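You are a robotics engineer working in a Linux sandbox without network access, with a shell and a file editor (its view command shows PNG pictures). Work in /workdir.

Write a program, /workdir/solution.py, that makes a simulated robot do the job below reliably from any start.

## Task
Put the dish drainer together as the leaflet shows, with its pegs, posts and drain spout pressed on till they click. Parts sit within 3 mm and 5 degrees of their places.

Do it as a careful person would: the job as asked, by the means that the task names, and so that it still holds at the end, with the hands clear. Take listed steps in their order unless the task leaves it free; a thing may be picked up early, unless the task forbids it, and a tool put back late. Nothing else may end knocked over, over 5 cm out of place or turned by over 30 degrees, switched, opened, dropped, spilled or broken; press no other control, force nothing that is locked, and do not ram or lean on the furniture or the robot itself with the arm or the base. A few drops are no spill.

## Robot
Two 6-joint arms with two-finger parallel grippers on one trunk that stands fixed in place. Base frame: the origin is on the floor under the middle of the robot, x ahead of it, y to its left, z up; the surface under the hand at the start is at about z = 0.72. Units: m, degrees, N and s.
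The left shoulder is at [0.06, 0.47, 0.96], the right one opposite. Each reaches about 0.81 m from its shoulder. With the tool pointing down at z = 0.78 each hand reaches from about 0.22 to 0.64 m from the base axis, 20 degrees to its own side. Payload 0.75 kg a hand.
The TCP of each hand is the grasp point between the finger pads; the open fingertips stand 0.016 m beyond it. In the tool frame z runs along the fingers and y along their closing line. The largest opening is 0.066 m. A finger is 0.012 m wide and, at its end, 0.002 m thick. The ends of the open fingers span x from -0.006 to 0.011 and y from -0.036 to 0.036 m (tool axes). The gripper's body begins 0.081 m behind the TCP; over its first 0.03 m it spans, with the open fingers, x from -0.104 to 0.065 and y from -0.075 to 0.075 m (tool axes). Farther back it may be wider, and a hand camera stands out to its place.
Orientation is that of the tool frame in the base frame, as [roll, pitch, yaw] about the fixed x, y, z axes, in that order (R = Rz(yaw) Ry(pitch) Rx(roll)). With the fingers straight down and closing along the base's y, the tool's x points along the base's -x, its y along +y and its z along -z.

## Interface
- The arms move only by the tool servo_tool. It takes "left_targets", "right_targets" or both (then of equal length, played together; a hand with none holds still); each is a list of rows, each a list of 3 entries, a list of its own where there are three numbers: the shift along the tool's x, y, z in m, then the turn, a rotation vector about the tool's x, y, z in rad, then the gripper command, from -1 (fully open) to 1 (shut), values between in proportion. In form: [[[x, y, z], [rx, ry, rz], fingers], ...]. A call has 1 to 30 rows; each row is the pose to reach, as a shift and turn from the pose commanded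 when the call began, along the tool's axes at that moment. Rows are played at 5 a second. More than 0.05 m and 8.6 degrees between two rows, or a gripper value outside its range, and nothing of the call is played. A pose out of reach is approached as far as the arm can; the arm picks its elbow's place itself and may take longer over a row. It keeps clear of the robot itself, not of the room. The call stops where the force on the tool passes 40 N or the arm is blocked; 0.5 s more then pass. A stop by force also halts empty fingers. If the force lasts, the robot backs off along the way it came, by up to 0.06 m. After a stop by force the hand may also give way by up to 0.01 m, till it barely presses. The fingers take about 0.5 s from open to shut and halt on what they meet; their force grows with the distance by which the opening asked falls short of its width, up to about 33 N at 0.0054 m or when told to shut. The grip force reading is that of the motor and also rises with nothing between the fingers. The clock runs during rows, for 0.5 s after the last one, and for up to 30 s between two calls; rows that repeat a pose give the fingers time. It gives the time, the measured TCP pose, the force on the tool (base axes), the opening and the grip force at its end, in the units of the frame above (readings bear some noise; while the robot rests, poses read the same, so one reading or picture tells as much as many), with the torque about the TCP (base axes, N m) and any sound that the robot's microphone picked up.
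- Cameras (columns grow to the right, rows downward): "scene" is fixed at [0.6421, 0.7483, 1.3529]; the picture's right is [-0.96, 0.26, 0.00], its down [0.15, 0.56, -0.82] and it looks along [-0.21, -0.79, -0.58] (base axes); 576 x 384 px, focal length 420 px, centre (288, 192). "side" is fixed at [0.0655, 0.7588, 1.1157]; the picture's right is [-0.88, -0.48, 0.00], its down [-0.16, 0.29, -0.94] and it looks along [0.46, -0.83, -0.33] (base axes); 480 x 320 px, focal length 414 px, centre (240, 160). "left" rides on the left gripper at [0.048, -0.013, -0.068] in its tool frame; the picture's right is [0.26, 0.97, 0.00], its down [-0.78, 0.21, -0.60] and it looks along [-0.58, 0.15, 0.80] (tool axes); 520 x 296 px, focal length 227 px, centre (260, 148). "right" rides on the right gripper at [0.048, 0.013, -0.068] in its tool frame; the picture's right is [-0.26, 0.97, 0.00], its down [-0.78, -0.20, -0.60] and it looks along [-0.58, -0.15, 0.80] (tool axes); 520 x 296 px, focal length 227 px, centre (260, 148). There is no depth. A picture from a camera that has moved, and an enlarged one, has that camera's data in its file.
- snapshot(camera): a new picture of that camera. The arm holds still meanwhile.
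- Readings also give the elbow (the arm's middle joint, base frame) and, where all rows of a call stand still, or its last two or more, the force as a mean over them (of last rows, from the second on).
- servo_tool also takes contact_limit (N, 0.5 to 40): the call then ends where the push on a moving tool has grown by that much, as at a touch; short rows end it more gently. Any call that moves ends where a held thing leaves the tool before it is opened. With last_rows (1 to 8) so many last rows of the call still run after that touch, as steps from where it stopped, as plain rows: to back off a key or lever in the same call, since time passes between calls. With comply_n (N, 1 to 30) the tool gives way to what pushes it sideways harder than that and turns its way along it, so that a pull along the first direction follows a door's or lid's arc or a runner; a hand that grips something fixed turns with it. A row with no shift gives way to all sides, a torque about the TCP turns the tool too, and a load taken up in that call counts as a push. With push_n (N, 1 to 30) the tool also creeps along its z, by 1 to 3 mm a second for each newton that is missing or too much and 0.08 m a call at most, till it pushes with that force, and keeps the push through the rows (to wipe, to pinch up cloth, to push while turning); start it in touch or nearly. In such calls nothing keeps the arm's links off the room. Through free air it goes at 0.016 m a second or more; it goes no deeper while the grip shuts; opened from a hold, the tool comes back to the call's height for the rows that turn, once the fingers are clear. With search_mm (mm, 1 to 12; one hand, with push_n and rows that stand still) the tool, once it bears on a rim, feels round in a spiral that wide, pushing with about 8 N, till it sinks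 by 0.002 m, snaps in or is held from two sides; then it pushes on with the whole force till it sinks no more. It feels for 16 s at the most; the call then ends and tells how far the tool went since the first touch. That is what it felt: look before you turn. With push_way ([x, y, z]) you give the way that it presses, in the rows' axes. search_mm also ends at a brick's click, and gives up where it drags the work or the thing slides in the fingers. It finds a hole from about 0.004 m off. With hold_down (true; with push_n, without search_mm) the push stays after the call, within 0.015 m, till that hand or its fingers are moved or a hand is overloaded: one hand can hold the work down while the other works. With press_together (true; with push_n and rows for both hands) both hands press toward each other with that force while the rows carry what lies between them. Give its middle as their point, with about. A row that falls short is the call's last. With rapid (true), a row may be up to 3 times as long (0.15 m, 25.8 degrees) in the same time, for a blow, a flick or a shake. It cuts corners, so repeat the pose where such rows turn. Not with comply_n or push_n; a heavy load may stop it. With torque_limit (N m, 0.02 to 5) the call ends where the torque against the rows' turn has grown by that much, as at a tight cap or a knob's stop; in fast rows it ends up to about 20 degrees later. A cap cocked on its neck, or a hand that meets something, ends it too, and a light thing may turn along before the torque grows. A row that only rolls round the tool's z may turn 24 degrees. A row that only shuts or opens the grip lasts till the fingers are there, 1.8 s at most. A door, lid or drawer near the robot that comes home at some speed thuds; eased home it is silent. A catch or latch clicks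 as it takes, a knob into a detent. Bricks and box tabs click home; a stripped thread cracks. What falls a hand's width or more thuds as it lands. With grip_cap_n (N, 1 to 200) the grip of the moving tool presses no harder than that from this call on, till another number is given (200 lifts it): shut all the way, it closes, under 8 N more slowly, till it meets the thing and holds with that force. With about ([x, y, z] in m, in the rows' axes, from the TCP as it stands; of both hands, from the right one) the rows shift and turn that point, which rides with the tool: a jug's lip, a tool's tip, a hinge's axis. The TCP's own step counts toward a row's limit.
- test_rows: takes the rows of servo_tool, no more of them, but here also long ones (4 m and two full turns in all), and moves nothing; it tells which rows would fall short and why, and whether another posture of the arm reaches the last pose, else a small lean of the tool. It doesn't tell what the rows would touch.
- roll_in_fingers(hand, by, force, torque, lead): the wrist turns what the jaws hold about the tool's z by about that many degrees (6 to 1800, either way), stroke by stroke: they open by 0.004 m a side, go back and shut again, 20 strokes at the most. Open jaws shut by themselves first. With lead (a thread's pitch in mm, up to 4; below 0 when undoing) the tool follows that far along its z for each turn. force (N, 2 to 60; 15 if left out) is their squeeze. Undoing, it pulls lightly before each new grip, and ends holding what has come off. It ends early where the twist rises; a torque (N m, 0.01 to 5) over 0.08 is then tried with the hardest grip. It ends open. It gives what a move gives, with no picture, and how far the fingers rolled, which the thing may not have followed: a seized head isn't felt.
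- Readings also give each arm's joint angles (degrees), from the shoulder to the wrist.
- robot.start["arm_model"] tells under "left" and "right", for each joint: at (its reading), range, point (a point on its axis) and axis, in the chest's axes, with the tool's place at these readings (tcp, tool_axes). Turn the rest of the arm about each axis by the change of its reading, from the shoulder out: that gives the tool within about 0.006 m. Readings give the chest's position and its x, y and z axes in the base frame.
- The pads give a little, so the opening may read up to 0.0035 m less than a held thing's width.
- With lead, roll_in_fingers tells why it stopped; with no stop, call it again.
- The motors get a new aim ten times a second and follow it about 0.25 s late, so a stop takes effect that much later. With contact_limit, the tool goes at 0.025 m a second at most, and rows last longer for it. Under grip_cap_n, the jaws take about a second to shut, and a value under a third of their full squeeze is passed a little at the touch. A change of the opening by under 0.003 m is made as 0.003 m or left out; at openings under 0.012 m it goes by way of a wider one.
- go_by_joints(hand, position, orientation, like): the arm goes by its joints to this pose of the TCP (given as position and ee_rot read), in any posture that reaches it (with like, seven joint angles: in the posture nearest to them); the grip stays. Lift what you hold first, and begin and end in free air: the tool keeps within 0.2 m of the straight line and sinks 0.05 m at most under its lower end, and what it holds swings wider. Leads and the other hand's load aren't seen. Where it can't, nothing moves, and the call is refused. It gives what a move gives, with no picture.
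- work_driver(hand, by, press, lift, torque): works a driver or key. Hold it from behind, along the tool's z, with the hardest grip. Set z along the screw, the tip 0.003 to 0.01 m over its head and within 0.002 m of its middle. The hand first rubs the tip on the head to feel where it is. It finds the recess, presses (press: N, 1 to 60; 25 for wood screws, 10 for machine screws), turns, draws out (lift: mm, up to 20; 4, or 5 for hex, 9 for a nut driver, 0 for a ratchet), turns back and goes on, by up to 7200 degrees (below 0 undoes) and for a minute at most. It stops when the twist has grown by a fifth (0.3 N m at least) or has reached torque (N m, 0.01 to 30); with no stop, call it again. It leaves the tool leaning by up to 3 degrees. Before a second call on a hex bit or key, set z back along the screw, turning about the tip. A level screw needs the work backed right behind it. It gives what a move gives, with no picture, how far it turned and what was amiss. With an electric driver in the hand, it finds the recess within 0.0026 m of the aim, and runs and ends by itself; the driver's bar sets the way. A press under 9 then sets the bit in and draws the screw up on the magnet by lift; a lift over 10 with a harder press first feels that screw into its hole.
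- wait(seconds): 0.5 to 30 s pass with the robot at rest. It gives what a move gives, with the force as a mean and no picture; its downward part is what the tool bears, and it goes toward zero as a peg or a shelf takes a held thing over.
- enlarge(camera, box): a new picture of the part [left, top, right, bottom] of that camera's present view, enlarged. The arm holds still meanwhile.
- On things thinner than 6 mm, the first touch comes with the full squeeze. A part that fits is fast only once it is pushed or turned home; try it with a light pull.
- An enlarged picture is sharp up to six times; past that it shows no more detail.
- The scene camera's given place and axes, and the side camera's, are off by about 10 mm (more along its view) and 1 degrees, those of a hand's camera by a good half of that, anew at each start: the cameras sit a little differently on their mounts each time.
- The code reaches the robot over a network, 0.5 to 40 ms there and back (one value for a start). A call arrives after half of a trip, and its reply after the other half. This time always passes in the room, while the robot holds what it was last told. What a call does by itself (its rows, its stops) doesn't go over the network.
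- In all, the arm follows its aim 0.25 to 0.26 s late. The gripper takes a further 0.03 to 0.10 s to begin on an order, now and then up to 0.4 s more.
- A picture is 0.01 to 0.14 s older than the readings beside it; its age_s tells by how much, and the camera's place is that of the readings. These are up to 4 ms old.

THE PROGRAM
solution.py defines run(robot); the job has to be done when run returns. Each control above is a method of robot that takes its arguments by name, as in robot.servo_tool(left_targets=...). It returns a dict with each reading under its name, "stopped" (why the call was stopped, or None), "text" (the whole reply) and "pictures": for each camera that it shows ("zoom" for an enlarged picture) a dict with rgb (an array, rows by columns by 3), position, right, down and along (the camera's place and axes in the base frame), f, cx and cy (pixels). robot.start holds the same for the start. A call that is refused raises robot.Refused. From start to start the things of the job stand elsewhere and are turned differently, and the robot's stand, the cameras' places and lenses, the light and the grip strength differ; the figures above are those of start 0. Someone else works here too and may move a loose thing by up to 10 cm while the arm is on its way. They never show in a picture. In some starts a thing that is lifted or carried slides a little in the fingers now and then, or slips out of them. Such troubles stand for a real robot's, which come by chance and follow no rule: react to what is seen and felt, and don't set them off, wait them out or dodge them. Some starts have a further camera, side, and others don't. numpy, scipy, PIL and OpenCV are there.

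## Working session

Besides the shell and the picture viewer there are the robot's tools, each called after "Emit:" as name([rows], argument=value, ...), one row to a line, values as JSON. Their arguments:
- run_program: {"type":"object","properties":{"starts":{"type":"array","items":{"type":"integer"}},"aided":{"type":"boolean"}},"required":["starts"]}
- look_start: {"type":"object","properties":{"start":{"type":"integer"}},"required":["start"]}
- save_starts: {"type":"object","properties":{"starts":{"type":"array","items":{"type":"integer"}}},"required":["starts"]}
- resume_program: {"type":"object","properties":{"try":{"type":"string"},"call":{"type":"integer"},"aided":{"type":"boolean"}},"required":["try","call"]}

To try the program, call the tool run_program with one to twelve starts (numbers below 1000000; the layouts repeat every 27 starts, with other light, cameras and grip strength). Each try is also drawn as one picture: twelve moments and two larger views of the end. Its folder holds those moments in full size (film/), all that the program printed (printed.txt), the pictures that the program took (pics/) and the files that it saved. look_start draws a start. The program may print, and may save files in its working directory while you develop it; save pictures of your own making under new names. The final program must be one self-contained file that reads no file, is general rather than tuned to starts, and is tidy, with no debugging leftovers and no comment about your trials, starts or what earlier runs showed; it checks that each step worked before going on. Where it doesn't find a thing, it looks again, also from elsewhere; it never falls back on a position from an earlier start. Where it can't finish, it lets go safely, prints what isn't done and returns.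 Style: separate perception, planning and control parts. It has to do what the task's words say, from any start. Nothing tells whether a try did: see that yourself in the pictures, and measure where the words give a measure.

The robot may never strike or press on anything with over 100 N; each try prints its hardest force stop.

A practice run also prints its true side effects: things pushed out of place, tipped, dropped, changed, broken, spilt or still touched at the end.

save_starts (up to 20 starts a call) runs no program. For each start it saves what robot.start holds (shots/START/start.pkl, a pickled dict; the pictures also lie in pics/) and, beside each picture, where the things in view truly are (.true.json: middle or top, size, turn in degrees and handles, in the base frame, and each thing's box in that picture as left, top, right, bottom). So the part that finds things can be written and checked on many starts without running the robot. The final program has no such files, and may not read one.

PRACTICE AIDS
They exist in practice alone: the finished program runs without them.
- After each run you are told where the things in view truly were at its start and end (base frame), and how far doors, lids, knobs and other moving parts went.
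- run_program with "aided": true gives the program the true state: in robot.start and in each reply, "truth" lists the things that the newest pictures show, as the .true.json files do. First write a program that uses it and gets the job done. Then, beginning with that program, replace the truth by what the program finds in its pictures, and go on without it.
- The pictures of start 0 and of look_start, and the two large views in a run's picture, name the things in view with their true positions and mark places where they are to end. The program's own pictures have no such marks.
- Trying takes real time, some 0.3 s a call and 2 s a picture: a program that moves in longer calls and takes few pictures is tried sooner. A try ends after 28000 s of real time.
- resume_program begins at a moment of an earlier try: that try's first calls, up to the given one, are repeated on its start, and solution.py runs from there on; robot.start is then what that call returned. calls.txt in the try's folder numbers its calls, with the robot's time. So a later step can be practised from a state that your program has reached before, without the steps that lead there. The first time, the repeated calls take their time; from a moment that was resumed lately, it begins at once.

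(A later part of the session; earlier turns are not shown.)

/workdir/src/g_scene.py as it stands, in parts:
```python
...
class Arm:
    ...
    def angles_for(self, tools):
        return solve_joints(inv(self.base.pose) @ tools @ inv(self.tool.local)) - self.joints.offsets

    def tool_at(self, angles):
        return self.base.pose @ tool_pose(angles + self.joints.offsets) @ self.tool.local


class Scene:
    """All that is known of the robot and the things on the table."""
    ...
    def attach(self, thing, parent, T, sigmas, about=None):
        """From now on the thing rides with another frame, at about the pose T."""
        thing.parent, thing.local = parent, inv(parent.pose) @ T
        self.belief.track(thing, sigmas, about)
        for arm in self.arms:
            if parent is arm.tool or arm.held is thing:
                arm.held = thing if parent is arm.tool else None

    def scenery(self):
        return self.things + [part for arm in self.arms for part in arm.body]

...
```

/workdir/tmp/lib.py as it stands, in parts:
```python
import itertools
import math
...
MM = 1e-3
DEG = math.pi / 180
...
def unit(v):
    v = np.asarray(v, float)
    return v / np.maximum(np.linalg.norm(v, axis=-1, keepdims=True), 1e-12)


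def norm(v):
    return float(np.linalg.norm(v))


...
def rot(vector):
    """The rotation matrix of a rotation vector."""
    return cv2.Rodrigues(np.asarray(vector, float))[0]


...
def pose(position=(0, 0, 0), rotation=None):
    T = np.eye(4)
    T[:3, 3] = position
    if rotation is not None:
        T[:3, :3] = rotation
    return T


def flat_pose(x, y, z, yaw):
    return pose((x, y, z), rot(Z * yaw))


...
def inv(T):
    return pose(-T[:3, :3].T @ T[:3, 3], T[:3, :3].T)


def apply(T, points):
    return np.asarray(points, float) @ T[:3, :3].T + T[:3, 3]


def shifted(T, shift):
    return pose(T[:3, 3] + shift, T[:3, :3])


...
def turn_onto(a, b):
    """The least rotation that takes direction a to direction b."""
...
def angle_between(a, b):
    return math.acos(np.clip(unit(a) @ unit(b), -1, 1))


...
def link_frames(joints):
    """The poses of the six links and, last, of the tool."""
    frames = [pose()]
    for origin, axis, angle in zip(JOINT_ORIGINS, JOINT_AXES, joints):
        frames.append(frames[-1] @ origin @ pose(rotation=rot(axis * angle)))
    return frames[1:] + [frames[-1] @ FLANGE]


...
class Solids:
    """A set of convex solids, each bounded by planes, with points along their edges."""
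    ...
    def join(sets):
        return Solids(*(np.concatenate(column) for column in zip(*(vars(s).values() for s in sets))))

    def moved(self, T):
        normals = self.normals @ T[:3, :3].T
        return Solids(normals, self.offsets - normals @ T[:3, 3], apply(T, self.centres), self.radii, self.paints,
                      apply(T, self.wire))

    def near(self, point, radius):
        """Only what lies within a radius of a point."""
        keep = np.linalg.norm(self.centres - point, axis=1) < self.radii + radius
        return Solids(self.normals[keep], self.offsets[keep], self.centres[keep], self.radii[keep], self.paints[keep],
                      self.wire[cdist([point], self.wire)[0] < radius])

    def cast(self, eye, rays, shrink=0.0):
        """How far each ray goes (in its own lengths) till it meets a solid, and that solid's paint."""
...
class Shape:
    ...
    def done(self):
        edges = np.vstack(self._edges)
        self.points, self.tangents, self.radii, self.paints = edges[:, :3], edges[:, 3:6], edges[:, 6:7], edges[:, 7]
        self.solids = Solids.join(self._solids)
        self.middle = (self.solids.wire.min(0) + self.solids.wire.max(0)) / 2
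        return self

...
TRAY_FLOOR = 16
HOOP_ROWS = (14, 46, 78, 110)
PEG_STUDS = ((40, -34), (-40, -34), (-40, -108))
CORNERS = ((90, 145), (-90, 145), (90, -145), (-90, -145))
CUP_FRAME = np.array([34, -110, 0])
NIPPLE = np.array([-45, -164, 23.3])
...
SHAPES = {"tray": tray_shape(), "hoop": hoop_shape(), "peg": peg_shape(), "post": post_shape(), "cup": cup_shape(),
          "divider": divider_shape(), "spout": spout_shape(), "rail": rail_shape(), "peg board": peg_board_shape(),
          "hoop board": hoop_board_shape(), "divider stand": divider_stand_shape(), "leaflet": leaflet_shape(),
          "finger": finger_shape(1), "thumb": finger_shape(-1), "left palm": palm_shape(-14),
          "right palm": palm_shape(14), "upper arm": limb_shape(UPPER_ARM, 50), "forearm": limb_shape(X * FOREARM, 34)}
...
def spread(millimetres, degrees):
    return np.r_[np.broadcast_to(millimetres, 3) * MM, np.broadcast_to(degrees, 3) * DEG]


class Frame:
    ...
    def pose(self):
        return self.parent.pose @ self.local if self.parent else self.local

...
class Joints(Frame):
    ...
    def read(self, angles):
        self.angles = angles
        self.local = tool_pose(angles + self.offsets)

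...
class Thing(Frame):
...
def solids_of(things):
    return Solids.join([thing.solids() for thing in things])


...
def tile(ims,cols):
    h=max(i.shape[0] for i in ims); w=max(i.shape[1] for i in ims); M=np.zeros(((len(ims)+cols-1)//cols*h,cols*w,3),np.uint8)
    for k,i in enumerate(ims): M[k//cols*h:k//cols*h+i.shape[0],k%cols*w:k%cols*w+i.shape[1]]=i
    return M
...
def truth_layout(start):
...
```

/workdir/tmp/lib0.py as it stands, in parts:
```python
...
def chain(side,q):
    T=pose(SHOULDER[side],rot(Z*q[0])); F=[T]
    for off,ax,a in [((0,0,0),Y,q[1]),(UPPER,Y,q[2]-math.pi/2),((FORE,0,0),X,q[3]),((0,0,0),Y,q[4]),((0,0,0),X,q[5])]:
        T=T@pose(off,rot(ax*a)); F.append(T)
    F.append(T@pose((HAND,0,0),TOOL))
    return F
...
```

```bash
cd /workdir; sed -i 's/^import itertools$/import collections\nimport functools\nimport itertools/' src/a_geom.py; cat > src/j_parts.py <<'EOF'


# =============================================================================
# Planning, 1: how each kind of part may be held, and where it belongs.
# =============================================================================

PAD = np.array([3, 0, 15.55])


def circle(axis, count):
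    u, v = turn_onto(Z, axis).T[:2]
    return [math.cos(a) * u + math.sin(a) * v for a in np.arange(count) * 2 * math.pi / count]


def grasps(point, closings, width, cost=0.0, beyond=10):
    """All ways to close along given lines on a point (mm), with the fingertips so far beyond it."""
    found = []
    for closing in closings:
        for approach in circle(closing, 36):
            axes = np.c_[np.cross(closing, approach), closing, approach]
            found.append((pose((point - axes @ (PAD - beyond * Z)) * MM, axes), width * MM, cost))
    return found


class Kind:
    """turns: how many turns about its z look alike; mouth: how far from home it meets its seat (mm);
    tips: what has to find its way in (mm); clicks: whether it has to be pressed on."""

    def __init__(self, turns, mouth, tips, clicks, *families):
        self.turns = np.array([flat_pose(0, 0, 0, 2 * math.pi * k / turns) for k in range(turns)])
        self.mouth, self.tips, self.clicks = mouth * MM, np.array(tips) * MM, clicks
        self.grasps, self.widths, self.costs = map(np.array, zip(*itertools.chain(*families)))


ROUND, ACROSS_X, ACROSS_Y = circle(Z, 24), (X, -X), (Y, -Y)
KINDS = {
    "hoop": Kind(2, 16.7, [(45, 0, 0), (-45, 0, 0)], False, grasps((0, 0, 88), circle(X, 36), 11.8, beyond=8)),
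    "peg": Kind(24, 14.3, [(0, 0, 0)], True, grasps((0, 0, 88), ROUND, 15, 0.3), grasps((0, 0, 72), ROUND, 16),
                grasps((0, 0, 42), ROUND, 18, 0.3)),
    "cup": Kind(2, 11.6, [(28, 28, 0), (-28, 28, 0), (28, -28, 0), (-28, -28, 0)], False,
                *(grasps(np.cross(Z, across[0]) * aside + Z * height, across, 56, abs(aside) / 20 + abs(height - 58) / 40)
                  for across in (ACROSS_X, ACROSS_Y) for aside in (-13, 0, 13) for height in (62, 45, 25))),
    "divider": Kind(2, 68.5, [(0, 24, 0), (0, -24, 0)], False, grasps((0, 0, 84), ACROSS_X, 11.3, beyond=7),
                    *(grasps((0, aside, height), ACROSS_X, 3.7, 0.5, 7) for aside in (-14, 14) for height in (62, 44))),
    "spout": Kind(24, 13.6, [(0, 0, 0)], True, grasps((0, 0, 30), ROUND, 16.6, beyond=6),
                  grasps((0, 0, 41), ROUND, 16.6, 1, 6), grasps((0, 0, 8), ROUND, 20.7, 1, 6)),
    "post": Kind(24, 14.4, [(0, 0, 0)], True, grasps((0, 0, 60), ROUND, 16), grasps((0, 0, 45), ROUND, 16),
                 grasps((0, 0, 24), ROUND, 16, 0.3)),
    "rail": Kind(2, 16.3, [(145, 0, 0), (-145, 0, 0)], False,
                 *(grasps((along, 0, 8), [rot(X * roll * DEG) @ way for way in ACROSS_Y], 19.6,
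                          (along / 35) ** 2 + (roll / 10) ** 2, 5)
                   for along in range(-120, 121, 20) for roll in range(-40, 41, 5))),
}


def seat(x, y, z, yaw=0.0):
    return flat_pose(x * MM, y * MM, z * MM, yaw)


# The leaflet's steps: the kind of part, what it goes onto, and its seats there.
STEPS = (("hoop", "tray", [seat(0, y, TRAY_FLOOR) for y in HOOP_ROWS]),
         ("peg", "tray", [seat(x, y, 20.2) for x, y in PEG_STUDS]),
         ("cup", "tray", [seat(*CUP_FRAME[:2], TRAY_FLOOR)]),
         ("divider", "cup", [seat(0, 0, 3)]),
         ("spout", "tray", [pose(NIPPLE * MM, turn_onto(Z, -Y))]),
         ("post", "tray", [seat(x, y, 33.4) for x, y in CORNERS]),
         ("rail", "tray", [seat(x, 0, 103.4, math.pi / 2) for x in (90, -90)]))
EOF
cat > src/k_plan.py <<'EOF'


# =============================================================================
# Planning, 2: grasps, handovers, places to watch from, and routes.
# =============================================================================

Hold = collections.namedtuple("Hold", "arm grasp width")
Plan = collections.namedtuple("Plan", "first meeting second seat")

LOWEST, HIGHEST = np.array([-150, -90, 22, -160, 10, -168]) * DEG, np.array([150, 66, 165, 160, 120, 168]) * DEG
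EASY_LOW, EASY_HIGH = np.array([-120, -50, 50, -90, 30, -140]) * DEG, np.array([120, 58, 140, 90, 100, 140]) * DEG
SPARE_OPENING = 13 * MM
STAND_OFF = 35 * MM
LIFT = 35 * MM
HOVER = 20 * MM


def strain(angles):
    """How awkward postures are: endless near a joint's end, a straight elbow or a straight wrist."""
    share = np.maximum((EASY_LOW - angles) / (EASY_LOW - LOWEST), (angles - EASY_HIGH) / (HIGHEST - EASY_HIGH))
    return np.where(share <= 1, (1, 1, 4, 1, 2, 1) * share.clip(0) ** 2, np.inf).sum(-1)


def tightness(gap, least, ample):
    return math.inf if gap < least * MM else 2 * max((ample * MM - gap) / ((ample - least) * MM), 0) ** 2


def cheapest(guesses, extra, patience=40):
    """The index at which guess + extra(index) is least, and that sum. Extras are dear, and never negative."""
    best, least = None, math.inf
    for flat in np.argsort(guesses, axis=None):
        index = np.unravel_index(flat, guesses.shape)
        patience -= best is not None
        if guesses[index] >= least or patience < 0:
            break
        cost = guesses[index] + extra(*index)
        if cost < least:
            best, least = index, cost
    return best, least


@functools.lru_cache(maxsize=None)
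def finger_solids(opening):
    return solids_of([Thing("finger", pose(Y * opening / 2)), Thing("thumb", pose(-Y * opening / 2))])


def opening_for(width):
    return min(width + SPARE_OPENING, WIDEST)


def backed(tool, distance=STAND_OFF):
    return tool @ pose(-Z * distance)


class Planner:
    def __init__(self, scene):
        self.scene = scene

    def gap(self, solids, obstacles, limit):
        return min(solids.wire[:, 2].min() - self.scene.table.pose[2, 3], solids.gap(obstacles, limit))

    def crowding(self, arm, tool, width, obstacles, part):
        """How tight it is for the open hand at a grasp and on its way there."""
        fingers, palm = finger_solids(opening_for(width)), SHAPES[arm.side + " palm"].solids
        cost = 0.0
        for solids, distance, others, least, ample in (
                (palm, 0, obstacles, 7, 22), (fingers, 0, obstacles, 1.5, 6), (palm, 0, part, 6, 12),
                (fingers, 0, part, 1.5, 3), (fingers, STAND_OFF / 2, obstacles, 1.5, 6), (palm, STAND_OFF, obstacles, 7, 15)):
            if cost < math.inf:
                cost += tightness(self.gap(solids.moved(backed(tool, distance)), others, ample * MM), least, ample)
        return cost

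    def rate(self, arm, part, poses, holds, widths, way):
        """Guesses of what it costs to have the part at each pose by each grasp, and to move it out along
        a way; and a function that tells what the things around add to that."""
        tools = poses[:, None] @ holds
        tilt = np.arccos(-tools[..., 2, 2].clip(-1, 1))
        guesses = strain(arm.angles_for(tools)) + np.where(tilt < 82 * DEG, (tilt / (50 * DEG)) ** 2, np.inf)
        guesses += 0.3 * strain(arm.angles_for(pose(way) @ tools)) + 0.1 * strain(arm.angles_for(backed(tools)))
        obstacles = solids_of([thing for thing in self.scene.things if thing is not part]).near(poses[0, :3, 3], 0.45)
        own, known = part.shape.solids.moved(poses[0]), {}

        def extra(i, k):
            key = np.round(tools[i, k] * 1e4 + 0.1).astype(int).tobytes()
            if key not in known:
                known[key] = self.crowding(arm, tools[i, k], widths[k], obstacles, own)
            return known[key]
        return guesses, extra

    def plan(self, part, home):
        """How to get a part home: with one hand, or else from one hand to the other."""
        kind, arms = KINDS[part.kind], self.scene.arms
        seats, way = home @ kind.turns, home[:3, 2] * (kind.mouth + HOVER)
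        holds, widths, costs = kind.grasps, kind.widths, kind.costs
        holder = next((arm for arm in arms if arm.held is part), None)
        if holder:
            holds, widths, costs = np.r_[holds, [inv(part.local)]], np.r_[widths, holder.width], np.r_[costs, 0]
            only = np.r_[np.full(len(kind.costs), np.inf), 0][None]
            takes = {arm: (only + (0 if arm is holder else np.inf), lambda *index: 0.0) for arm in arms}
        else:
            takes = {arm: self.rate(arm, part, part.pose[None], holds, widths, Z * LIFT) for arm in arms}
        puts = {arm: self.rate(arm, part, seats, holds, widths, way) for arm in arms}

        best, least = None, math.inf
        for arm in arms:
            (take, take_extra), (put, put_extra) = takes[arm], puts[arm]
            index, cost = cheapest(take + put + costs, lambda i, k: take_extra(0, k) + put_extra(i, k))
            if cost < least:
                best, least = Plan(Hold(arm, holds[index[1]], widths[index[1]]), None, None, seats[index[0]]), cost
        for giver in arms if least > 8 else ():
            plan, cost = self.plan_handover(part, giver, takes[giver], puts[self.scene.other(giver)], holds, widths, costs, seats)
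            if cost + 4 < least:
                best, least = plan, cost + 4
        self.cost = least
        return best

    def plan_handover(self, part, giver, takes, puts, holds, widths, costs, seats):
        (take, take_extra), (put, put_extra), taker = takes, puts, self.scene.other(giver)
        firsts, seconds = (np.argsort(guess)[:min(np.isfinite(guess).sum(), 600)]
                           for guess in (take[0] + costs, put.min(0) + costs))
        tips = holds[:, :3, :3] @ PAD * MM + holds[:, :3, 3]
        facing = holds[firsts, :3, 2] @ holds[seconds, :3, 2].T
        apart = cdist(tips[firsts], tips[seconds])
        guesses = (take[0] + costs)[firsts, None] + (put.min(0) + costs)[seconds] + 1 + facing + (1.5 - apart / 0.03).clip(0)
        guesses[(facing > 0.2) | (apart < 16 * MM)] = np.inf

        @functools.lru_cache(maxsize=None)
        def placing(k):
            return cheapest(put[:, k], lambda i: put_extra(i, k))

        def pair(a, b):
            return (Hold(arm, holds[k], widths[k]) for arm, k in ((giver, firsts[a]), (taker, seconds[b])))

        def extra(a, b):
            cost = take_extra(0, firsts[a])
            if cost < math.inf:
                cost += placing(seconds[b])[1] - put[:, seconds[b]].min()
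            return cost + self.meeting(part, *pair(a, b))[1] if cost < math.inf else cost

        index, cost = cheapest(guesses, extra, 150)
        if index is None:
            return None, cost
        first, second = pair(*index)
        return Plan(first, self.meeting(part, first, second)[0], second, seats[placing(seconds[index[1]])[0]]), cost

    def meeting(self, part, first, second):
        """A pose of the part in the air at which both hands can hold it, and its cost."""
        hands = [[finger_solids(opening_for(hold.width)).moved(hold.grasp), SHAPES[hold.arm.side + " palm"].solids.moved(hold.grasp)]
                 for hold in (first, second)]
        shut = finger_solids(first.width).moved(first.grasp)
        cost = tightness(shut.gap(finger_solids(second.width).moved(second.grasp), 20 * MM), 9, 20)
        if cost < math.inf:
            cost += tightness(Solids.join(hands[0]).gap(Solids.join(hands[1]), 15 * MM), 9, 15)
            cost += tightness(hands[0][1].gap(hands[1][1], 45 * MM), 25, 45)
        if cost == math.inf:
            return None, cost
        across = unit(first.grasp[:3, 2] - second.grasp[:3, 2])
        level = turn_onto(across, second.arm.base.pose[:3, 3] - first.arm.base.pose[:3, 3])
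        middle = (first.grasp[:3, 3] + second.grasp[:3, 3]) / 2
        poses = MEETING_POSES @ pose(-level @ middle, level)
        poses[:, 2, 3] += self.scene.table.pose[2, 3]
        costs = np.zeros(len(poses))
        for hold in (first, second):
            tools = poses @ hold.grasp
            costs += strain(hold.arm.angles_for(tools)) + 0.3 * strain(hold.arm.angles_for(backed(tools)))
            costs += np.where(tools[:, 2, 2] < 0.15, (1 + tools[:, 2, 2]) ** 2, np.inf)
        return poses[costs.argmin()], cost + costs.min()

    def moving_solids(self, arm, angles):
        tool, forearm = arm.tool_at(angles), arm.base.pose @ link_frames(angles + arm.joints.offsets)[3]
        riders = [thing for thing in self.scene.scenery() if thing.parent is arm.tool]
        return Solids.join([thing.shape.solids.moved(tool @ thing.local) for thing in riders]
                           + [SHAPES["forearm"].solids.moved(forearm)])

    def obstacles(self, arm):
        return solids_of([thing for thing in self.scene.things if thing is not arm.held] + self.scene.other(arm).body)

    def rest(self, arm):
        """A posture out of the way, on the arm's own side."""
        return np.array([math.copysign(10, -arm.base.pose[1, 3]), -25, 115, 0, 70, 0]) * DEG

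    def route(self, arm, goal):
        """Postures that lead the arm to a goal clear of everything, or None."""
        obstacles, ends = self.obstacles(arm), (arm.angles, goal)
        tools = [arm.tool_at(angles) for angles in ends]
        gaps = [self.gap(self.moving_solids(arm, angles), obstacles, 40 * MM) for angles in ends]

        def raised(angles, tool):
            inward = unit((arm.base.pose - tool)[:3, 3] * (1, 1, 0))
            shifts = [(Z + inward * share) * height for height in (0.04, 0.08, 0.12, 0.17) for share in (0, 0.4)]
            postures = [arm.angles_for(shifted(tool, shift)) for shift in shifts + [-0.06 * tool[:3, 2]]]
            return [angles] + [posture for posture in postures if strain(posture) < math.inf]

        @functools.lru_cache(maxsize=None)
        def risk(a, b):
            count = int(norm(np.subtract(b, a) * (0.6, 0.6, 0.45, 0.25, 0.3, 0.15)) / 0.02 + 0.99)
            total = 0.0
            for angles in np.linspace(a, b, count + 1)[1:]:
                place = arm.tool_at(angles)[:3, 3]
                allowed = min(gap - 2 * MM + 0.06 * norm(place - tool[:3, 3]) for gap, tool in zip(gaps, tools))
                gap = self.gap(self.moving_solids(arm, angles), obstacles, 40 * MM)
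                total += 0.1 * tightness(gap, min(14, allowed / MM - 0.2 * abs(allowed / MM)), 40)
                if total == math.inf:
                    break
            return total

        middle = np.mean(ends, 0)
        detours = ([], [middle - np.array([0, 15, 0, 0, 0, 0]) * DEG], [np.r_[self.rest(arm)[:3], middle[3:]]])
        routes = [[ends[0], out] + detour + [back, goal]
                  for out in raised(ends[0], tools[0]) for detour in detours for back in raised(goal, tools[1])]
        lengths = np.array([np.linalg.norm(np.diff(route, axis=0) * (1, 1, 1, 0.5, 0.5, 0.3), axis=1).sum() for route in routes])

        def route_risk(k):
            total, stops = 0.0, list(map(tuple, routes[k]))
            for n in [0, -2] + list(range(1, len(stops) - 2)):
                total += risk(stops[n], stops[n + 1]) if total < math.inf else 0
            return total

        index, _ = cheapest(lengths, route_risk, 12)
        return index and routes[index[0]][1:]

    def viewpoint(self, arm, points, busy=(), steep=35 * DEG, shun=()):
        """A posture from which the arm's camera sees the points, clear of the other arm in its busy postures,
        and from another side than the lines of sight that are to be shunned."""
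        other, middle = self.scene.other(arm), points.mean(0)
        eye = arm.camera.local[:3, 3]
        aim = pose(rotation=turn_onto(np.array([0.012, 0, 0.012]) - eye, Z)) @ pose(-eye)
        nearest = max(0.17, 2.0 * np.linalg.norm(points - middle, axis=1).max())
        ranges = np.repeat(nearest + np.array([0, 0.05, 0.11, 0.19, 0.3]), len(VIEW_TURNS))
        sights = np.tile(VIEW_TURNS, (5, 1, 1))
        lines = sights[:, :3, 2]
        sights[:, :3, 3] = middle - lines * ranges[:, None]
        postures = arm.angles_for(sights @ aim)
        guesses = strain(postures) + 6 * ranges + ((np.arcsin(-lines[:, 2]) - steep) / (30 * DEG)) ** 2
        guesses += np.nan_to_num(np.linalg.norm(postures - arm.angles, axis=1)) * 0.3
        for line in shun:
            guesses += 1.5 * (lines @ unit(line)) ** 4
        hands = [self.moving_solids(other, angles) for angles in busy]
        things = [thing.solids() for thing in self.scene.things if thing is not arm.held and thing is not other.held]
        blinds, obstacles = Solids.join(things + hands[-1:]), Solids.join([self.obstacles(arm)] + hands)

        @functools.lru_cache(maxsize=None)
        def hidden(place):
            rays = points - place
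            return np.mean((1 - blinds.cast(np.array(place), rays)[0]) * np.linalg.norm(rays, axis=1) > 22 * MM)

        def extra(k):
            cost = 5 * hidden(tuple(sights[k, :3, 3].round(4)))
            return cost + tightness(self.gap(self.moving_solids(arm, postures[k]), obstacles, 55 * MM), 30, 55)

        index, _ = cheapest(guesses, extra, 120)
        return None if index is None else postures[index]


MEETING_POSES = np.array([pose((x, y, 0.21), rot(Z * yaw * DEG) @ rot(X * lean * DEG) @ rot(Y * roll * DEG))
                          for x in (0.38, 0.46) for y in (-0.05, 0.05) for yaw in (-25, 0, 25) for lean in (-20, 0, 20)
                          for roll in range(0, 360, 20)])
VIEW_TURNS = np.array([pose(rotation=rot(Z * yaw * DEG) @ rot(Y * (90 + dip) * DEG) @ rot(Z * roll * DEG))
                       for yaw in range(0, 360, 15) for dip in (15, 27, 40, 55, 72) for roll in range(0, 360, 45)])
EOF
cat >> exp/dev.py <<'EOF'
LEAFLET={}
def scene_from_truth(robot,start,sig=None):
    sc=Scene(robot)
    for k,T in truth_layout(start):
        sc.add(k,T,spread((3,3,0.3),(0.1,0.1,1)) if k not in('hoop','peg','post','divider','spout') else spread((2,2,0.5),1))
    c=sc.things[0].pose
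    sc.add('leaflet',c@flat_pose(0.225,0.04,0,0),spread((0.01,0.01,0),0)); sc.things[-1].shape.points=sc.things[-1].shape.points*0+9
    return sc
def describe(arm,T):
    return f"{arm.side[0]} tilt {angle_between(T[:3,2],-Z)/DEG:.0f} roll {math.asin(T[2,1])/DEG:.0f} q {np.round(arm.angles_for(T)/DEG).astype(int).tolist()}"
def describe_plan(part,plan):
    s=describe(plan.first.arm,part.pose@plan.first.grasp)+f" at {np.round(apply(plan.first.grasp,(PAD-8*Z)*MM)/MM).astype(int).tolist()}"
    last=plan.second or plan.first
    if plan.second: s+=' >> '+describe(plan.first.arm,plan.meeting@plan.first.grasp)+' | '+describe(last.arm,plan.meeting@last.grasp)+f" at {np.round(apply(last.grasp,(PAD-8*Z)*MM)/MM).astype(int).tolist()}"
    return s+' -> '+describe(last.arm,plan.seat@last.grasp)
EOF
cat src/*.py exp/dev.py > tmp/lib.py; cd tmp; cat > t3.py <<'EOF'
from lib import *
import sys,types
for st in eval(sys.argv[1]):
    sc=scene_from_truth(types.SimpleNamespace(start=pickle.load(open(f'../shots/{st}/start.pkl','rb'))),st)
    P=Planner(sc); done=[]; line=f'{st} {sc.things[0].pose[:2,3]}'; t0=time.time()
    for kind,base,seats in STEPS:
        base=[t for t in sc.things if t.kind==base][0]
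        line+=' '+kind
        for s in seats:
            home=base.pose@s
            part=min((t for t in sc.things if t.kind==kind and t not in done),key=lambda t:norm((t.pose-home)[:3,3]*(3,1,1)))
            t=time.time(); plan=P.plan(part,home)
            line+=f' {P.cost:.0f}'+('H' if plan and plan.second else '')
            if len(sys.argv)>2 and (kind in sys.argv[2] or sys.argv[2]=='all'): print('  ',kind,f'{P.cost:.1f} {time.time()-t:.1f}s',plan and describe_plan(part,plan))
            sc.attach(part,base,home,spread(1,1)); done.append(part)
    print(line,f'{time.time()-t0:.0f}s')
EOF
time python3 t3.py "[0]" all
```

```text
   hoop 3.4 0.1s l tilt 40 roll -0 q [-39, 35, 95, 57, 29, -86] at [0, 0, 88] -> l tilt 40 roll -0 q [-59, 63, 39, 39, 62, -73]
   hoop 1.5 0.1s l tilt 30 roll 0 q [-34, 33, 94, 33, 31, 120] at [0, 0, 88] -> l tilt 30 roll 0 q [-56, 57, 48, 28, 61, 114]
   hoop 0.4 0.0s l tilt 20 roll 20 q [-31, 53, 52, 17, 85, -34] at [0, 0, 88] -> l tilt 20 roll 20 q [-41, 53, 52, -17, 63, 145]
   hoop 0.1 0.0s l tilt 10 roll -0 q [-20, 49, 58, -3, 82, -19] at [0, 0, 88] -> l tilt 10 roll -0 q [-46, 53, 51, 8, 70, 131]
   peg 0.2 0.3s r tilt 15 roll 0 q [22, 45, 70, -12, 74, 132] at [0, 0, 70] -> r tilt 15 roll 0 q [39, 51, 56, 2, 58, -7]
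   peg 0.0 0.3s r tilt 0 roll 0 q [12, 37, 85, 0, 58, -138] at [0, 0, 70] -> r tilt 0 roll 0 q [44, 49, 60, 0, 71, 89]
   peg 0.0 0.3s r tilt 0 roll 0 q [5, 36, 86, 0, 57, 65] at [0, 0, 70] -> r tilt 0 roll 0 q [38, 39, 78, 0, 63, 53]
   cup 12.0 0.5s l tilt 40 roll 0 q [-4, 53, 77, -13, 88, -16] at [0, -12, 23] >> l tilt 40 roll 0 q [-50, 35, 77, -38, 42, -117] | r tilt 40 roll 0 q [41, 19, 95, 42, 46, -74] at [0, -1, 60] -> r tilt 40 roll 0 q [21, 45, 81, 51, 51, -101]
   divider 7.4 0.2s l tilt 50 roll 0 q [-2, 34, 122, -73, 53, -31] at [0, 15, 45] >> l tilt 40 roll 0 q [-50, 34, 79, -39, 42, -116] | r tilt 40 roll 0 q [41, 18, 96, 43, 46, -75] at [0, 0, 85] -> r tilt 30 roll 0 q [24, 42, 76, 34, 54, -84]
   spout inf 1.6s None
   post inf 2.1s None
   post 0.6 0.3s r tilt 25 roll 0 q [22, 45, 79, -31, 49, 86] at [1, -1, 43] -> r tilt 25 roll 0 q [59, 58, 47, 1, 49, -2]
   post 0.1 0.3s r tilt 5 roll 0 q [6, 47, 72, 5, 60, 108] at [0, 0, 43] -> r tilt 5 roll 0 q [29, 56, 48, -4, 72, -135]
   post 0.0 0.3s r tilt 0 roll 0 q [2, 47, 69, 0, 64, 2] at [0, 0, 58] -> r tilt 0 roll 0 q [39, 29, 97, 0, 54, 9]
   rail inf 1.4s None
   rail 2.9 0.4s r tilt 10 roll 0 q [35, 29, 121, 20, 26, 104] at [21, 0, 11] -> r tilt 10 roll 0 q [47, 36, 79, 8, 57, 133]
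0 [ 0.49 -0.05] hoop 3 2 0 0 peg 0 0 0 cup 12H divider 7H spout inf post inf 1 0 0 rail inf 3 8s
real	0m10.792s
user	0m9.777s
sys	0m0.563s
```

```bash
cd /workdir/tmp; cat > t4.py <<'EOF'
from lib import *
import sys,types
st=0
sc=scene_from_truth(types.SimpleNamespace(start=pickle.load(open(f'../shots/{st}/start.pkl','rb'))),st)
P=Planner(sc)
for kind,n in (('spout',4),('post',5),('rail',6)):
    part=[t for t in sc.things if t.kind==kind][-1]; K=KINDS[kind]; home=sc.things[0].pose@STEPS[n][2][0]
    for arm in sc.arms:
        for nm,poses,way in (('take',part.pose[None],Z*LIFT),('put',home@K.turns,home[:3,2]*0.035)):
            g,e=P.rate(arm,part,poses,K.grasps,K.widths,way); i,c=cheapest(g+K.costs,e)
            print(kind,arm.side,nm,np.isfinite(g).sum(),round(c,1),i and describe(arm,poses[i[0]]@K.grasps[i[1]]),i and K.grasps[i[1]][:3,3]*1000)
EOF
python3 t4.py
```

```text
spout left take 0 inf None None
spout left put 0 inf None None
spout right take 499 1.1 r tilt 3 roll 0 q [28, 44, 87, 2, 51, -149] [-9.55  0.   27.  ]
spout right put 13704 0.0 r tilt 0 roll 0 q [30, 37, 97, 0, 46, 120] [ 0.    9.55 33.  ]
post left take 0 inf None None
post left put 6396 0.2 l tilt 20 roll 0 q [-36, 57, 48, 3, 55, -8] [-0.8  -0.46 51.24]
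post right take 705 0.0 r tilt 0 roll 0 q [2, 48, 70, 0, 62, 62] [ 1.5  -2.6  50.55]
post right put 0 inf None None
rail left take 0 inf None None
rail left put 1214 5.7 l tilt 42 roll -15 q [-36, 63, 38, -33, 48, -104] [-49.08  -1.59  13.94]
rail right take 303 inf None None
rail right put 3220 1.2 r tilt 40 roll -5 q [28, 57, 49, 40, 56, -82] [-24.48   0.87  17.97]
```

```bash
cd /workdir; python3 - <<'EOF'
s=open('src/k_plan.py').read()
a=s.index("    def rate(self"); b=s.index("    def meeting(self")
s=s[:a]+'''    def options(self, arm, part, at, way, holds, widths):
        """For each grasp, what it costs to have the part at a pose and to move it out along a way: a guess,
        and a function that gives the best turn of the part and what the things around add to the guess."""
        turns = KINDS[part.kind].turns
        tools = at @ turns[:, None] @ holds
        tilt = np.arccos(-tools[..., 2, 2].clip(-1, 1))
        costs = strain(arm.angles_for(tools)) + np.where(tilt < 82 * DEG, (tilt / (50 * DEG)) ** 2, np.inf)
        costs += 0.3 * strain(arm.angles_for(pose(way) @ tools)) + 0.1 * strain(arm.angles_for(backed(tools)))
        obstacles = solids_of([thing for thing in self.scene.things if thing is not part]).near(at[:3, 3], 0.45)
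        own, guesses = part.shape.solids.moved(at), costs.min(0)

        @functools.lru_cache(maxsize=None)
        def best(k):
            index, cost = cheapest(costs[:, k], lambda i: self.crowding(arm, tools[i, k], widths[k], obstacles, own))
            return turns[index or 0], cost - guesses[k]
        return guesses, best

    def plan(self, part, home):
        """How to get a part home: with one hand, or else from one hand to the other."""
        kind, arms = KINDS[part.kind], self.scene.arms
        holds, widths, costs = kind.grasps, kind.widths, kind.costs
        holder = next((arm for arm in arms if arm.held is part), None)
        if holder:
            holds, widths, costs = np.r_[holds, [inv(part.local)]], np.r_[widths, holder.width], np.r_[costs, 0]
            takes = {holder: (np.r_[np.full(len(kind.costs), np.inf), 0], lambda k: (pose(), 0.0))}
        else:
            takes = {arm: self.options(arm, part, part.pose, Z * LIFT, holds, widths) for arm in arms}
        puts = {arm: self.options(arm, part, home, home[:3, 2] * (kind.mouth + HOVER), holds, widths) for arm in arms}

        def single(arm):
            (take, taking), (put, putting) = takes[arm], puts[arm]
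            index, cost = cheapest(take + put + costs, lambda k: taking(k)[1] + putting(k)[1], 100)
            if index is None:
                return cost, None
            turn = taking(*index)[0]
            return cost, Plan(Hold(arm, turn @ holds[index], widths[index]), None, None, home @ putting(*index)[0] @ inv(turn))

        def double(giver):
            taker = self.scene.other(giver)
            (take, taking), (put, putting) = takes[giver], puts[taker]
            firsts, seconds = (np.argsort(guess)[:min(np.isfinite(guess).sum(), 400)] for guess in (take + costs, put + costs))
            one, two = holds[firsts], kind.turns[:, None] @ holds[seconds]
            facing = np.einsum("ai,tbi->atb", one[:, :3, 2], two[..., :3, 2])
            apart = np.linalg.norm((one @ FINGERTIP)[:, None, None] - two @ FINGERTIP, axis=-1)
            guesses = (take + costs)[firsts, None, None] + (put + costs)[seconds] + 5 + facing + (1.5 - apart / 0.03).clip(0)
            guesses[(facing > 0.2) | (apart < 18 * MM)] = np.inf

            def meeting(a, t, b):
                return self.meeting(Hold(giver, one[a], widths[firsts[a]]), Hold(taker, two[t, b], widths[seconds[b]]))

            def extra(a, t, b):
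                cost = taking(firsts[a])[1] + putting(seconds[b])[1]
                return cost + meeting(a, t, b)[1] if cost < math.inf else cost

            index, cost = cheapest(guesses, extra, 200)
            if index is None:
                return cost, None
            a, t, b = index
            turn = taking(firsts[a])[0]
            return cost, Plan(Hold(giver, turn @ one[a], widths[firsts[a]]), meeting(*index)[0] @ inv(turn),
                              Hold(taker, turn @ two[t, b], widths[seconds[b]]),
                              home @ putting(seconds[b])[0] @ inv(turn @ kind.turns[t]))

        plans = [single(arm) for arm in takes]
        if min(cost for cost, _ in plans) > 8:
            plans += [double(arm) for arm in takes]
        self.cost = min(cost for cost, _ in plans)
        return min(plans, key=lambda plan: plan[0])[1]

'''+s[b:]
s=s.replace("def meeting(self, part, first, second)","def meeting(self, first, second)")
open('src/k_plan.py','w').write(s)
s=open('src/j_parts.py').read()
a=s.index("ROUND, ACROSS_X"); b=s.index("def seat(")
s=s[:a]+'''KINDS = {
    "hoop": Kind(2, 16.7, [(45, 0, 0), (-45, 0, 0)], False,
                 *(grasps((0, 0, 88), rot(X * roll * DEG) @ Y, 11.8, beyond=8) for roll in range(-90, 91, 10))),
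    "peg": Kind(24, 14.3, [(0, 0, 0)], True, grasps((0, 0, 88), Y, 15, 0.3), grasps((0, 0, 72), Y, 16),
                grasps((0, 0, 42), Y, 18, 0.3)),
    "cup": Kind(2, 11.6, [(28, 28, 0), (-28, 28, 0), (28, -28, 0), (-28, -28, 0)], False,
                *(grasps(np.cross(Z, across) * aside + Z * height, across, 56, abs(aside) / 20 + abs(height - 58) / 40)
                  for across in (X, Y) for aside in (-13, 0, 13) for height in (62, 45, 25))),
    "divider": Kind(2, 68.5, [(0, 24, 0), (0, -24, 0)], False, grasps((0, 0, 84), X, 11.3, beyond=7),
                    *(grasps((0, aside, height), X, 3.7, 0.5, 7) for aside in (-14, 14) for height in (62, 44))),
    "spout": Kind(24, 13.6, [(0, 0, 0)], True, grasps((0, 0, 30), Y, 16.6, 0, 6), grasps((0, 0, 30), Y, 16.6, 1, 3),
                  grasps((0, 0, 41), Y, 16.6, 1, 6), grasps((0, 0, 8), Y, 20.7, 1, 6)),
    "post": Kind(24, 14.4, [(0, 0, 0)], True, grasps((0, 0, 60), Y, 16), grasps((0, 0, 45), Y, 16),
                 grasps((0, 0, 24), Y, 16, 0.3)),
    "rail": Kind(2, 16.3, [(145, 0, 0), (-145, 0, 0)], False,
                 *(grasps((along, 0, 8), rot(X * roll * DEG) @ Y, 19.6, (along / 35) ** 2 + (roll / 10) ** 2, 5)
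                   for along in range(-120, 121, 20) for roll in range(-40, 41, 5))),
}


'''+s[b:]
a=s.index("PAD = "); b=s.index("class Kind")
s=s[:a]+'''FINGERTIP = np.array([3 * MM, 0, 15.55 * MM, 1])


def grasps(point, closing, width, cost=0.0, beyond=10):
    """All ways to close along a line on a point (mm), with the fingertips so far beyond it."""
    return [(pose(np.multiply(point, MM), turn_onto(Y, closing) @ rot(Y * tilt * DEG))
             @ pose(beyond * MM * Z - FINGERTIP[:3]), width * MM, cost) for tilt in range(0, 360, 10)]


'''+s[b:]
open('src/j_parts.py','w').write(s)
s=open('exp/dev.py').read().replace("(PAD-8*Z)*MM","FINGERTIP[:3]-8*MM*Z"); open('exp/dev.py','w').write(s)
EOF
cat src/*.py exp/dev.py > tmp/lib.py; cd tmp; export OMP_NUM_THREADS=1; (python3 t3.py "range(0,14)" > o1 &  python3 t3.py "range(14,27)" > o2; wait; cat o1 o2)
```

```text
0 [ 0.49 -0.05] hoop 3 2 0 0 peg 0 0 0 cup 12H divider 7H spout 7 post 13H 1 0 0 rail inf 3 5s
1 [0.39 0.1 ] hoop 0 0 0 0 peg 1 0 0 cup 0 divider 0 spout 13H post 12H 12H 0 0 rail 8 1 4s
2 [ 0.49 -0.05] hoop 3 2 0 0 peg 0 0 0 cup 13H divider 7H spout 1 post 13H 1 0 0 rail inf 1 3s
3 [0.44 0.  ] hoop 0 0 0 0 peg 0 0 0 cup 14H divider 7H spout 1 post 13H 1 0 0 rail inf 1 4s
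4 [ 0.44 -0.05] hoop 1 0 0 0 peg 0 0 0 cup 12H divider 7H spout 1 post 13H 0 0 0 rail inf 1 4s
5 [0.44 0.05] hoop 0 0 0 0 peg 0 0 0 cup 5 divider 2 spout inf post 13H 3 0 0 rail inf 1 4s
6 [0.39 0.05] hoop 0 0 0 0 peg 0 0 0 cup 1 divider 1 spout 1 post 12H 1 0 0 rail 4 1 2s
7 [ 0.49 -0.05] hoop 3 2 0 0 peg 0 0 0 cup 16H divider 7H spout 1 post 13H 1 0 0 rail 18H 1 2s
8 [ 0.39 -0.05] hoop 0 0 0 0 peg 0 0 0 cup 11H divider 8H spout 1 post 3 0 0 0 rail 16 1 5s
9 [0.44 0.  ] hoop 0 0 0 0 peg 0 0 0 cup 13H divider 7H spout 2 post 13H 1 0 0 rail 12 1 3s
10 [ 0.44 -0.05] hoop 1 0 0 0 peg 0 0 0 cup 12H divider 7H spout 1 post 13H 0 0 0 rail 4 1 2s
11 [0.39 0.1 ] hoop 0 0 0 0 peg 1 0 0 cup 0 divider 0 spout 1 post 12H 12H 0 0 rail 8 1 2s
12 [0.44 0.05] hoop 0 0 0 0 peg 0 0 0 cup 5 divider 2 spout 1 post 13H 3 0 0 rail inf 1 4s
13 [0.44 0.  ] hoop 0 0 0 0 peg 0 0 0 cup 12H divider 7H spout inf post 13H 1 0 0 rail 11 1 3s
14 [ 0.54 -0.05] hoop inf 4 2 0 peg 1 0 0 cup 15H divider 7H spout 1 post inf 1 0 0 rail inf 1 4s
15 [0.44 0.05] hoop 0 0 0 0 peg 0 0 0 cup 5 divider 2 spout 1 post 13H 3 0 0 rail inf 1 4s
16 [ 0.49 -0.05] hoop 3 2 0 0 peg 0 0 0 cup 12H divider 7H spout 1 post 13H 1 0 0 rail inf 1 4s
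17 [ 0.49 -0.05] hoop 3 2 0 0 peg 0 0 0 cup 14H divider 7H spout 1 post 13H 1 0 0 rail inf 1 3s
18 [0.49 0.05] hoop 0 0 0 0 peg 1 0 0 cup 12H divider 7H spout inf post 13H 6 0 0 rail inf 1 3s
19 [ 0.44 -0.1 ] hoop 4 2 0 0 peg 0 0 0 cup 1 divider 7H spout 3 post 3 0 0 0 rail inf 1 5s
20 [0.44 0.  ] hoop 0 0 0 0 peg 0 0 0 cup 15H divider 7H spout inf post 13H 1 0 0 rail 12 1 3s
21 [0.49 0.05] hoop 0 0 0 0 peg 1 0 0 cup 15H divider 7H spout 2 post 13H 6 0 0 rail inf 1 3s
22 [0.44 0.  ] hoop 0 0 0 0 peg 0 0 0 cup 12H divider 7H spout 3 post 13H 1 0 0 rail 13 1 3s
23 [0.54 0.1 ] hoop 0 0 0 0 peg 5 1 0 cup inf divider inf spout 1 post 13H 12H 2 0 rail inf 2 2s
24 [0.44 0.  ] hoop 0 0 0 0 peg 0 0 0 cup 12H divider 7H spout inf post 13H 1 0 0 rail inf 1 4s
25 [ 0.39 -0.05] hoop 0 0 0 0 peg 0 0 0 cup 2 divider 8H spout 1 post 3 0 0 0 rail 13 2 4s
26 [ 0.49 -0.1 ] hoop inf inf 2 0 peg 0 0 0 cup 3 divider 7H spout inf post 13H 0 0 0 rail inf 3 4s
```

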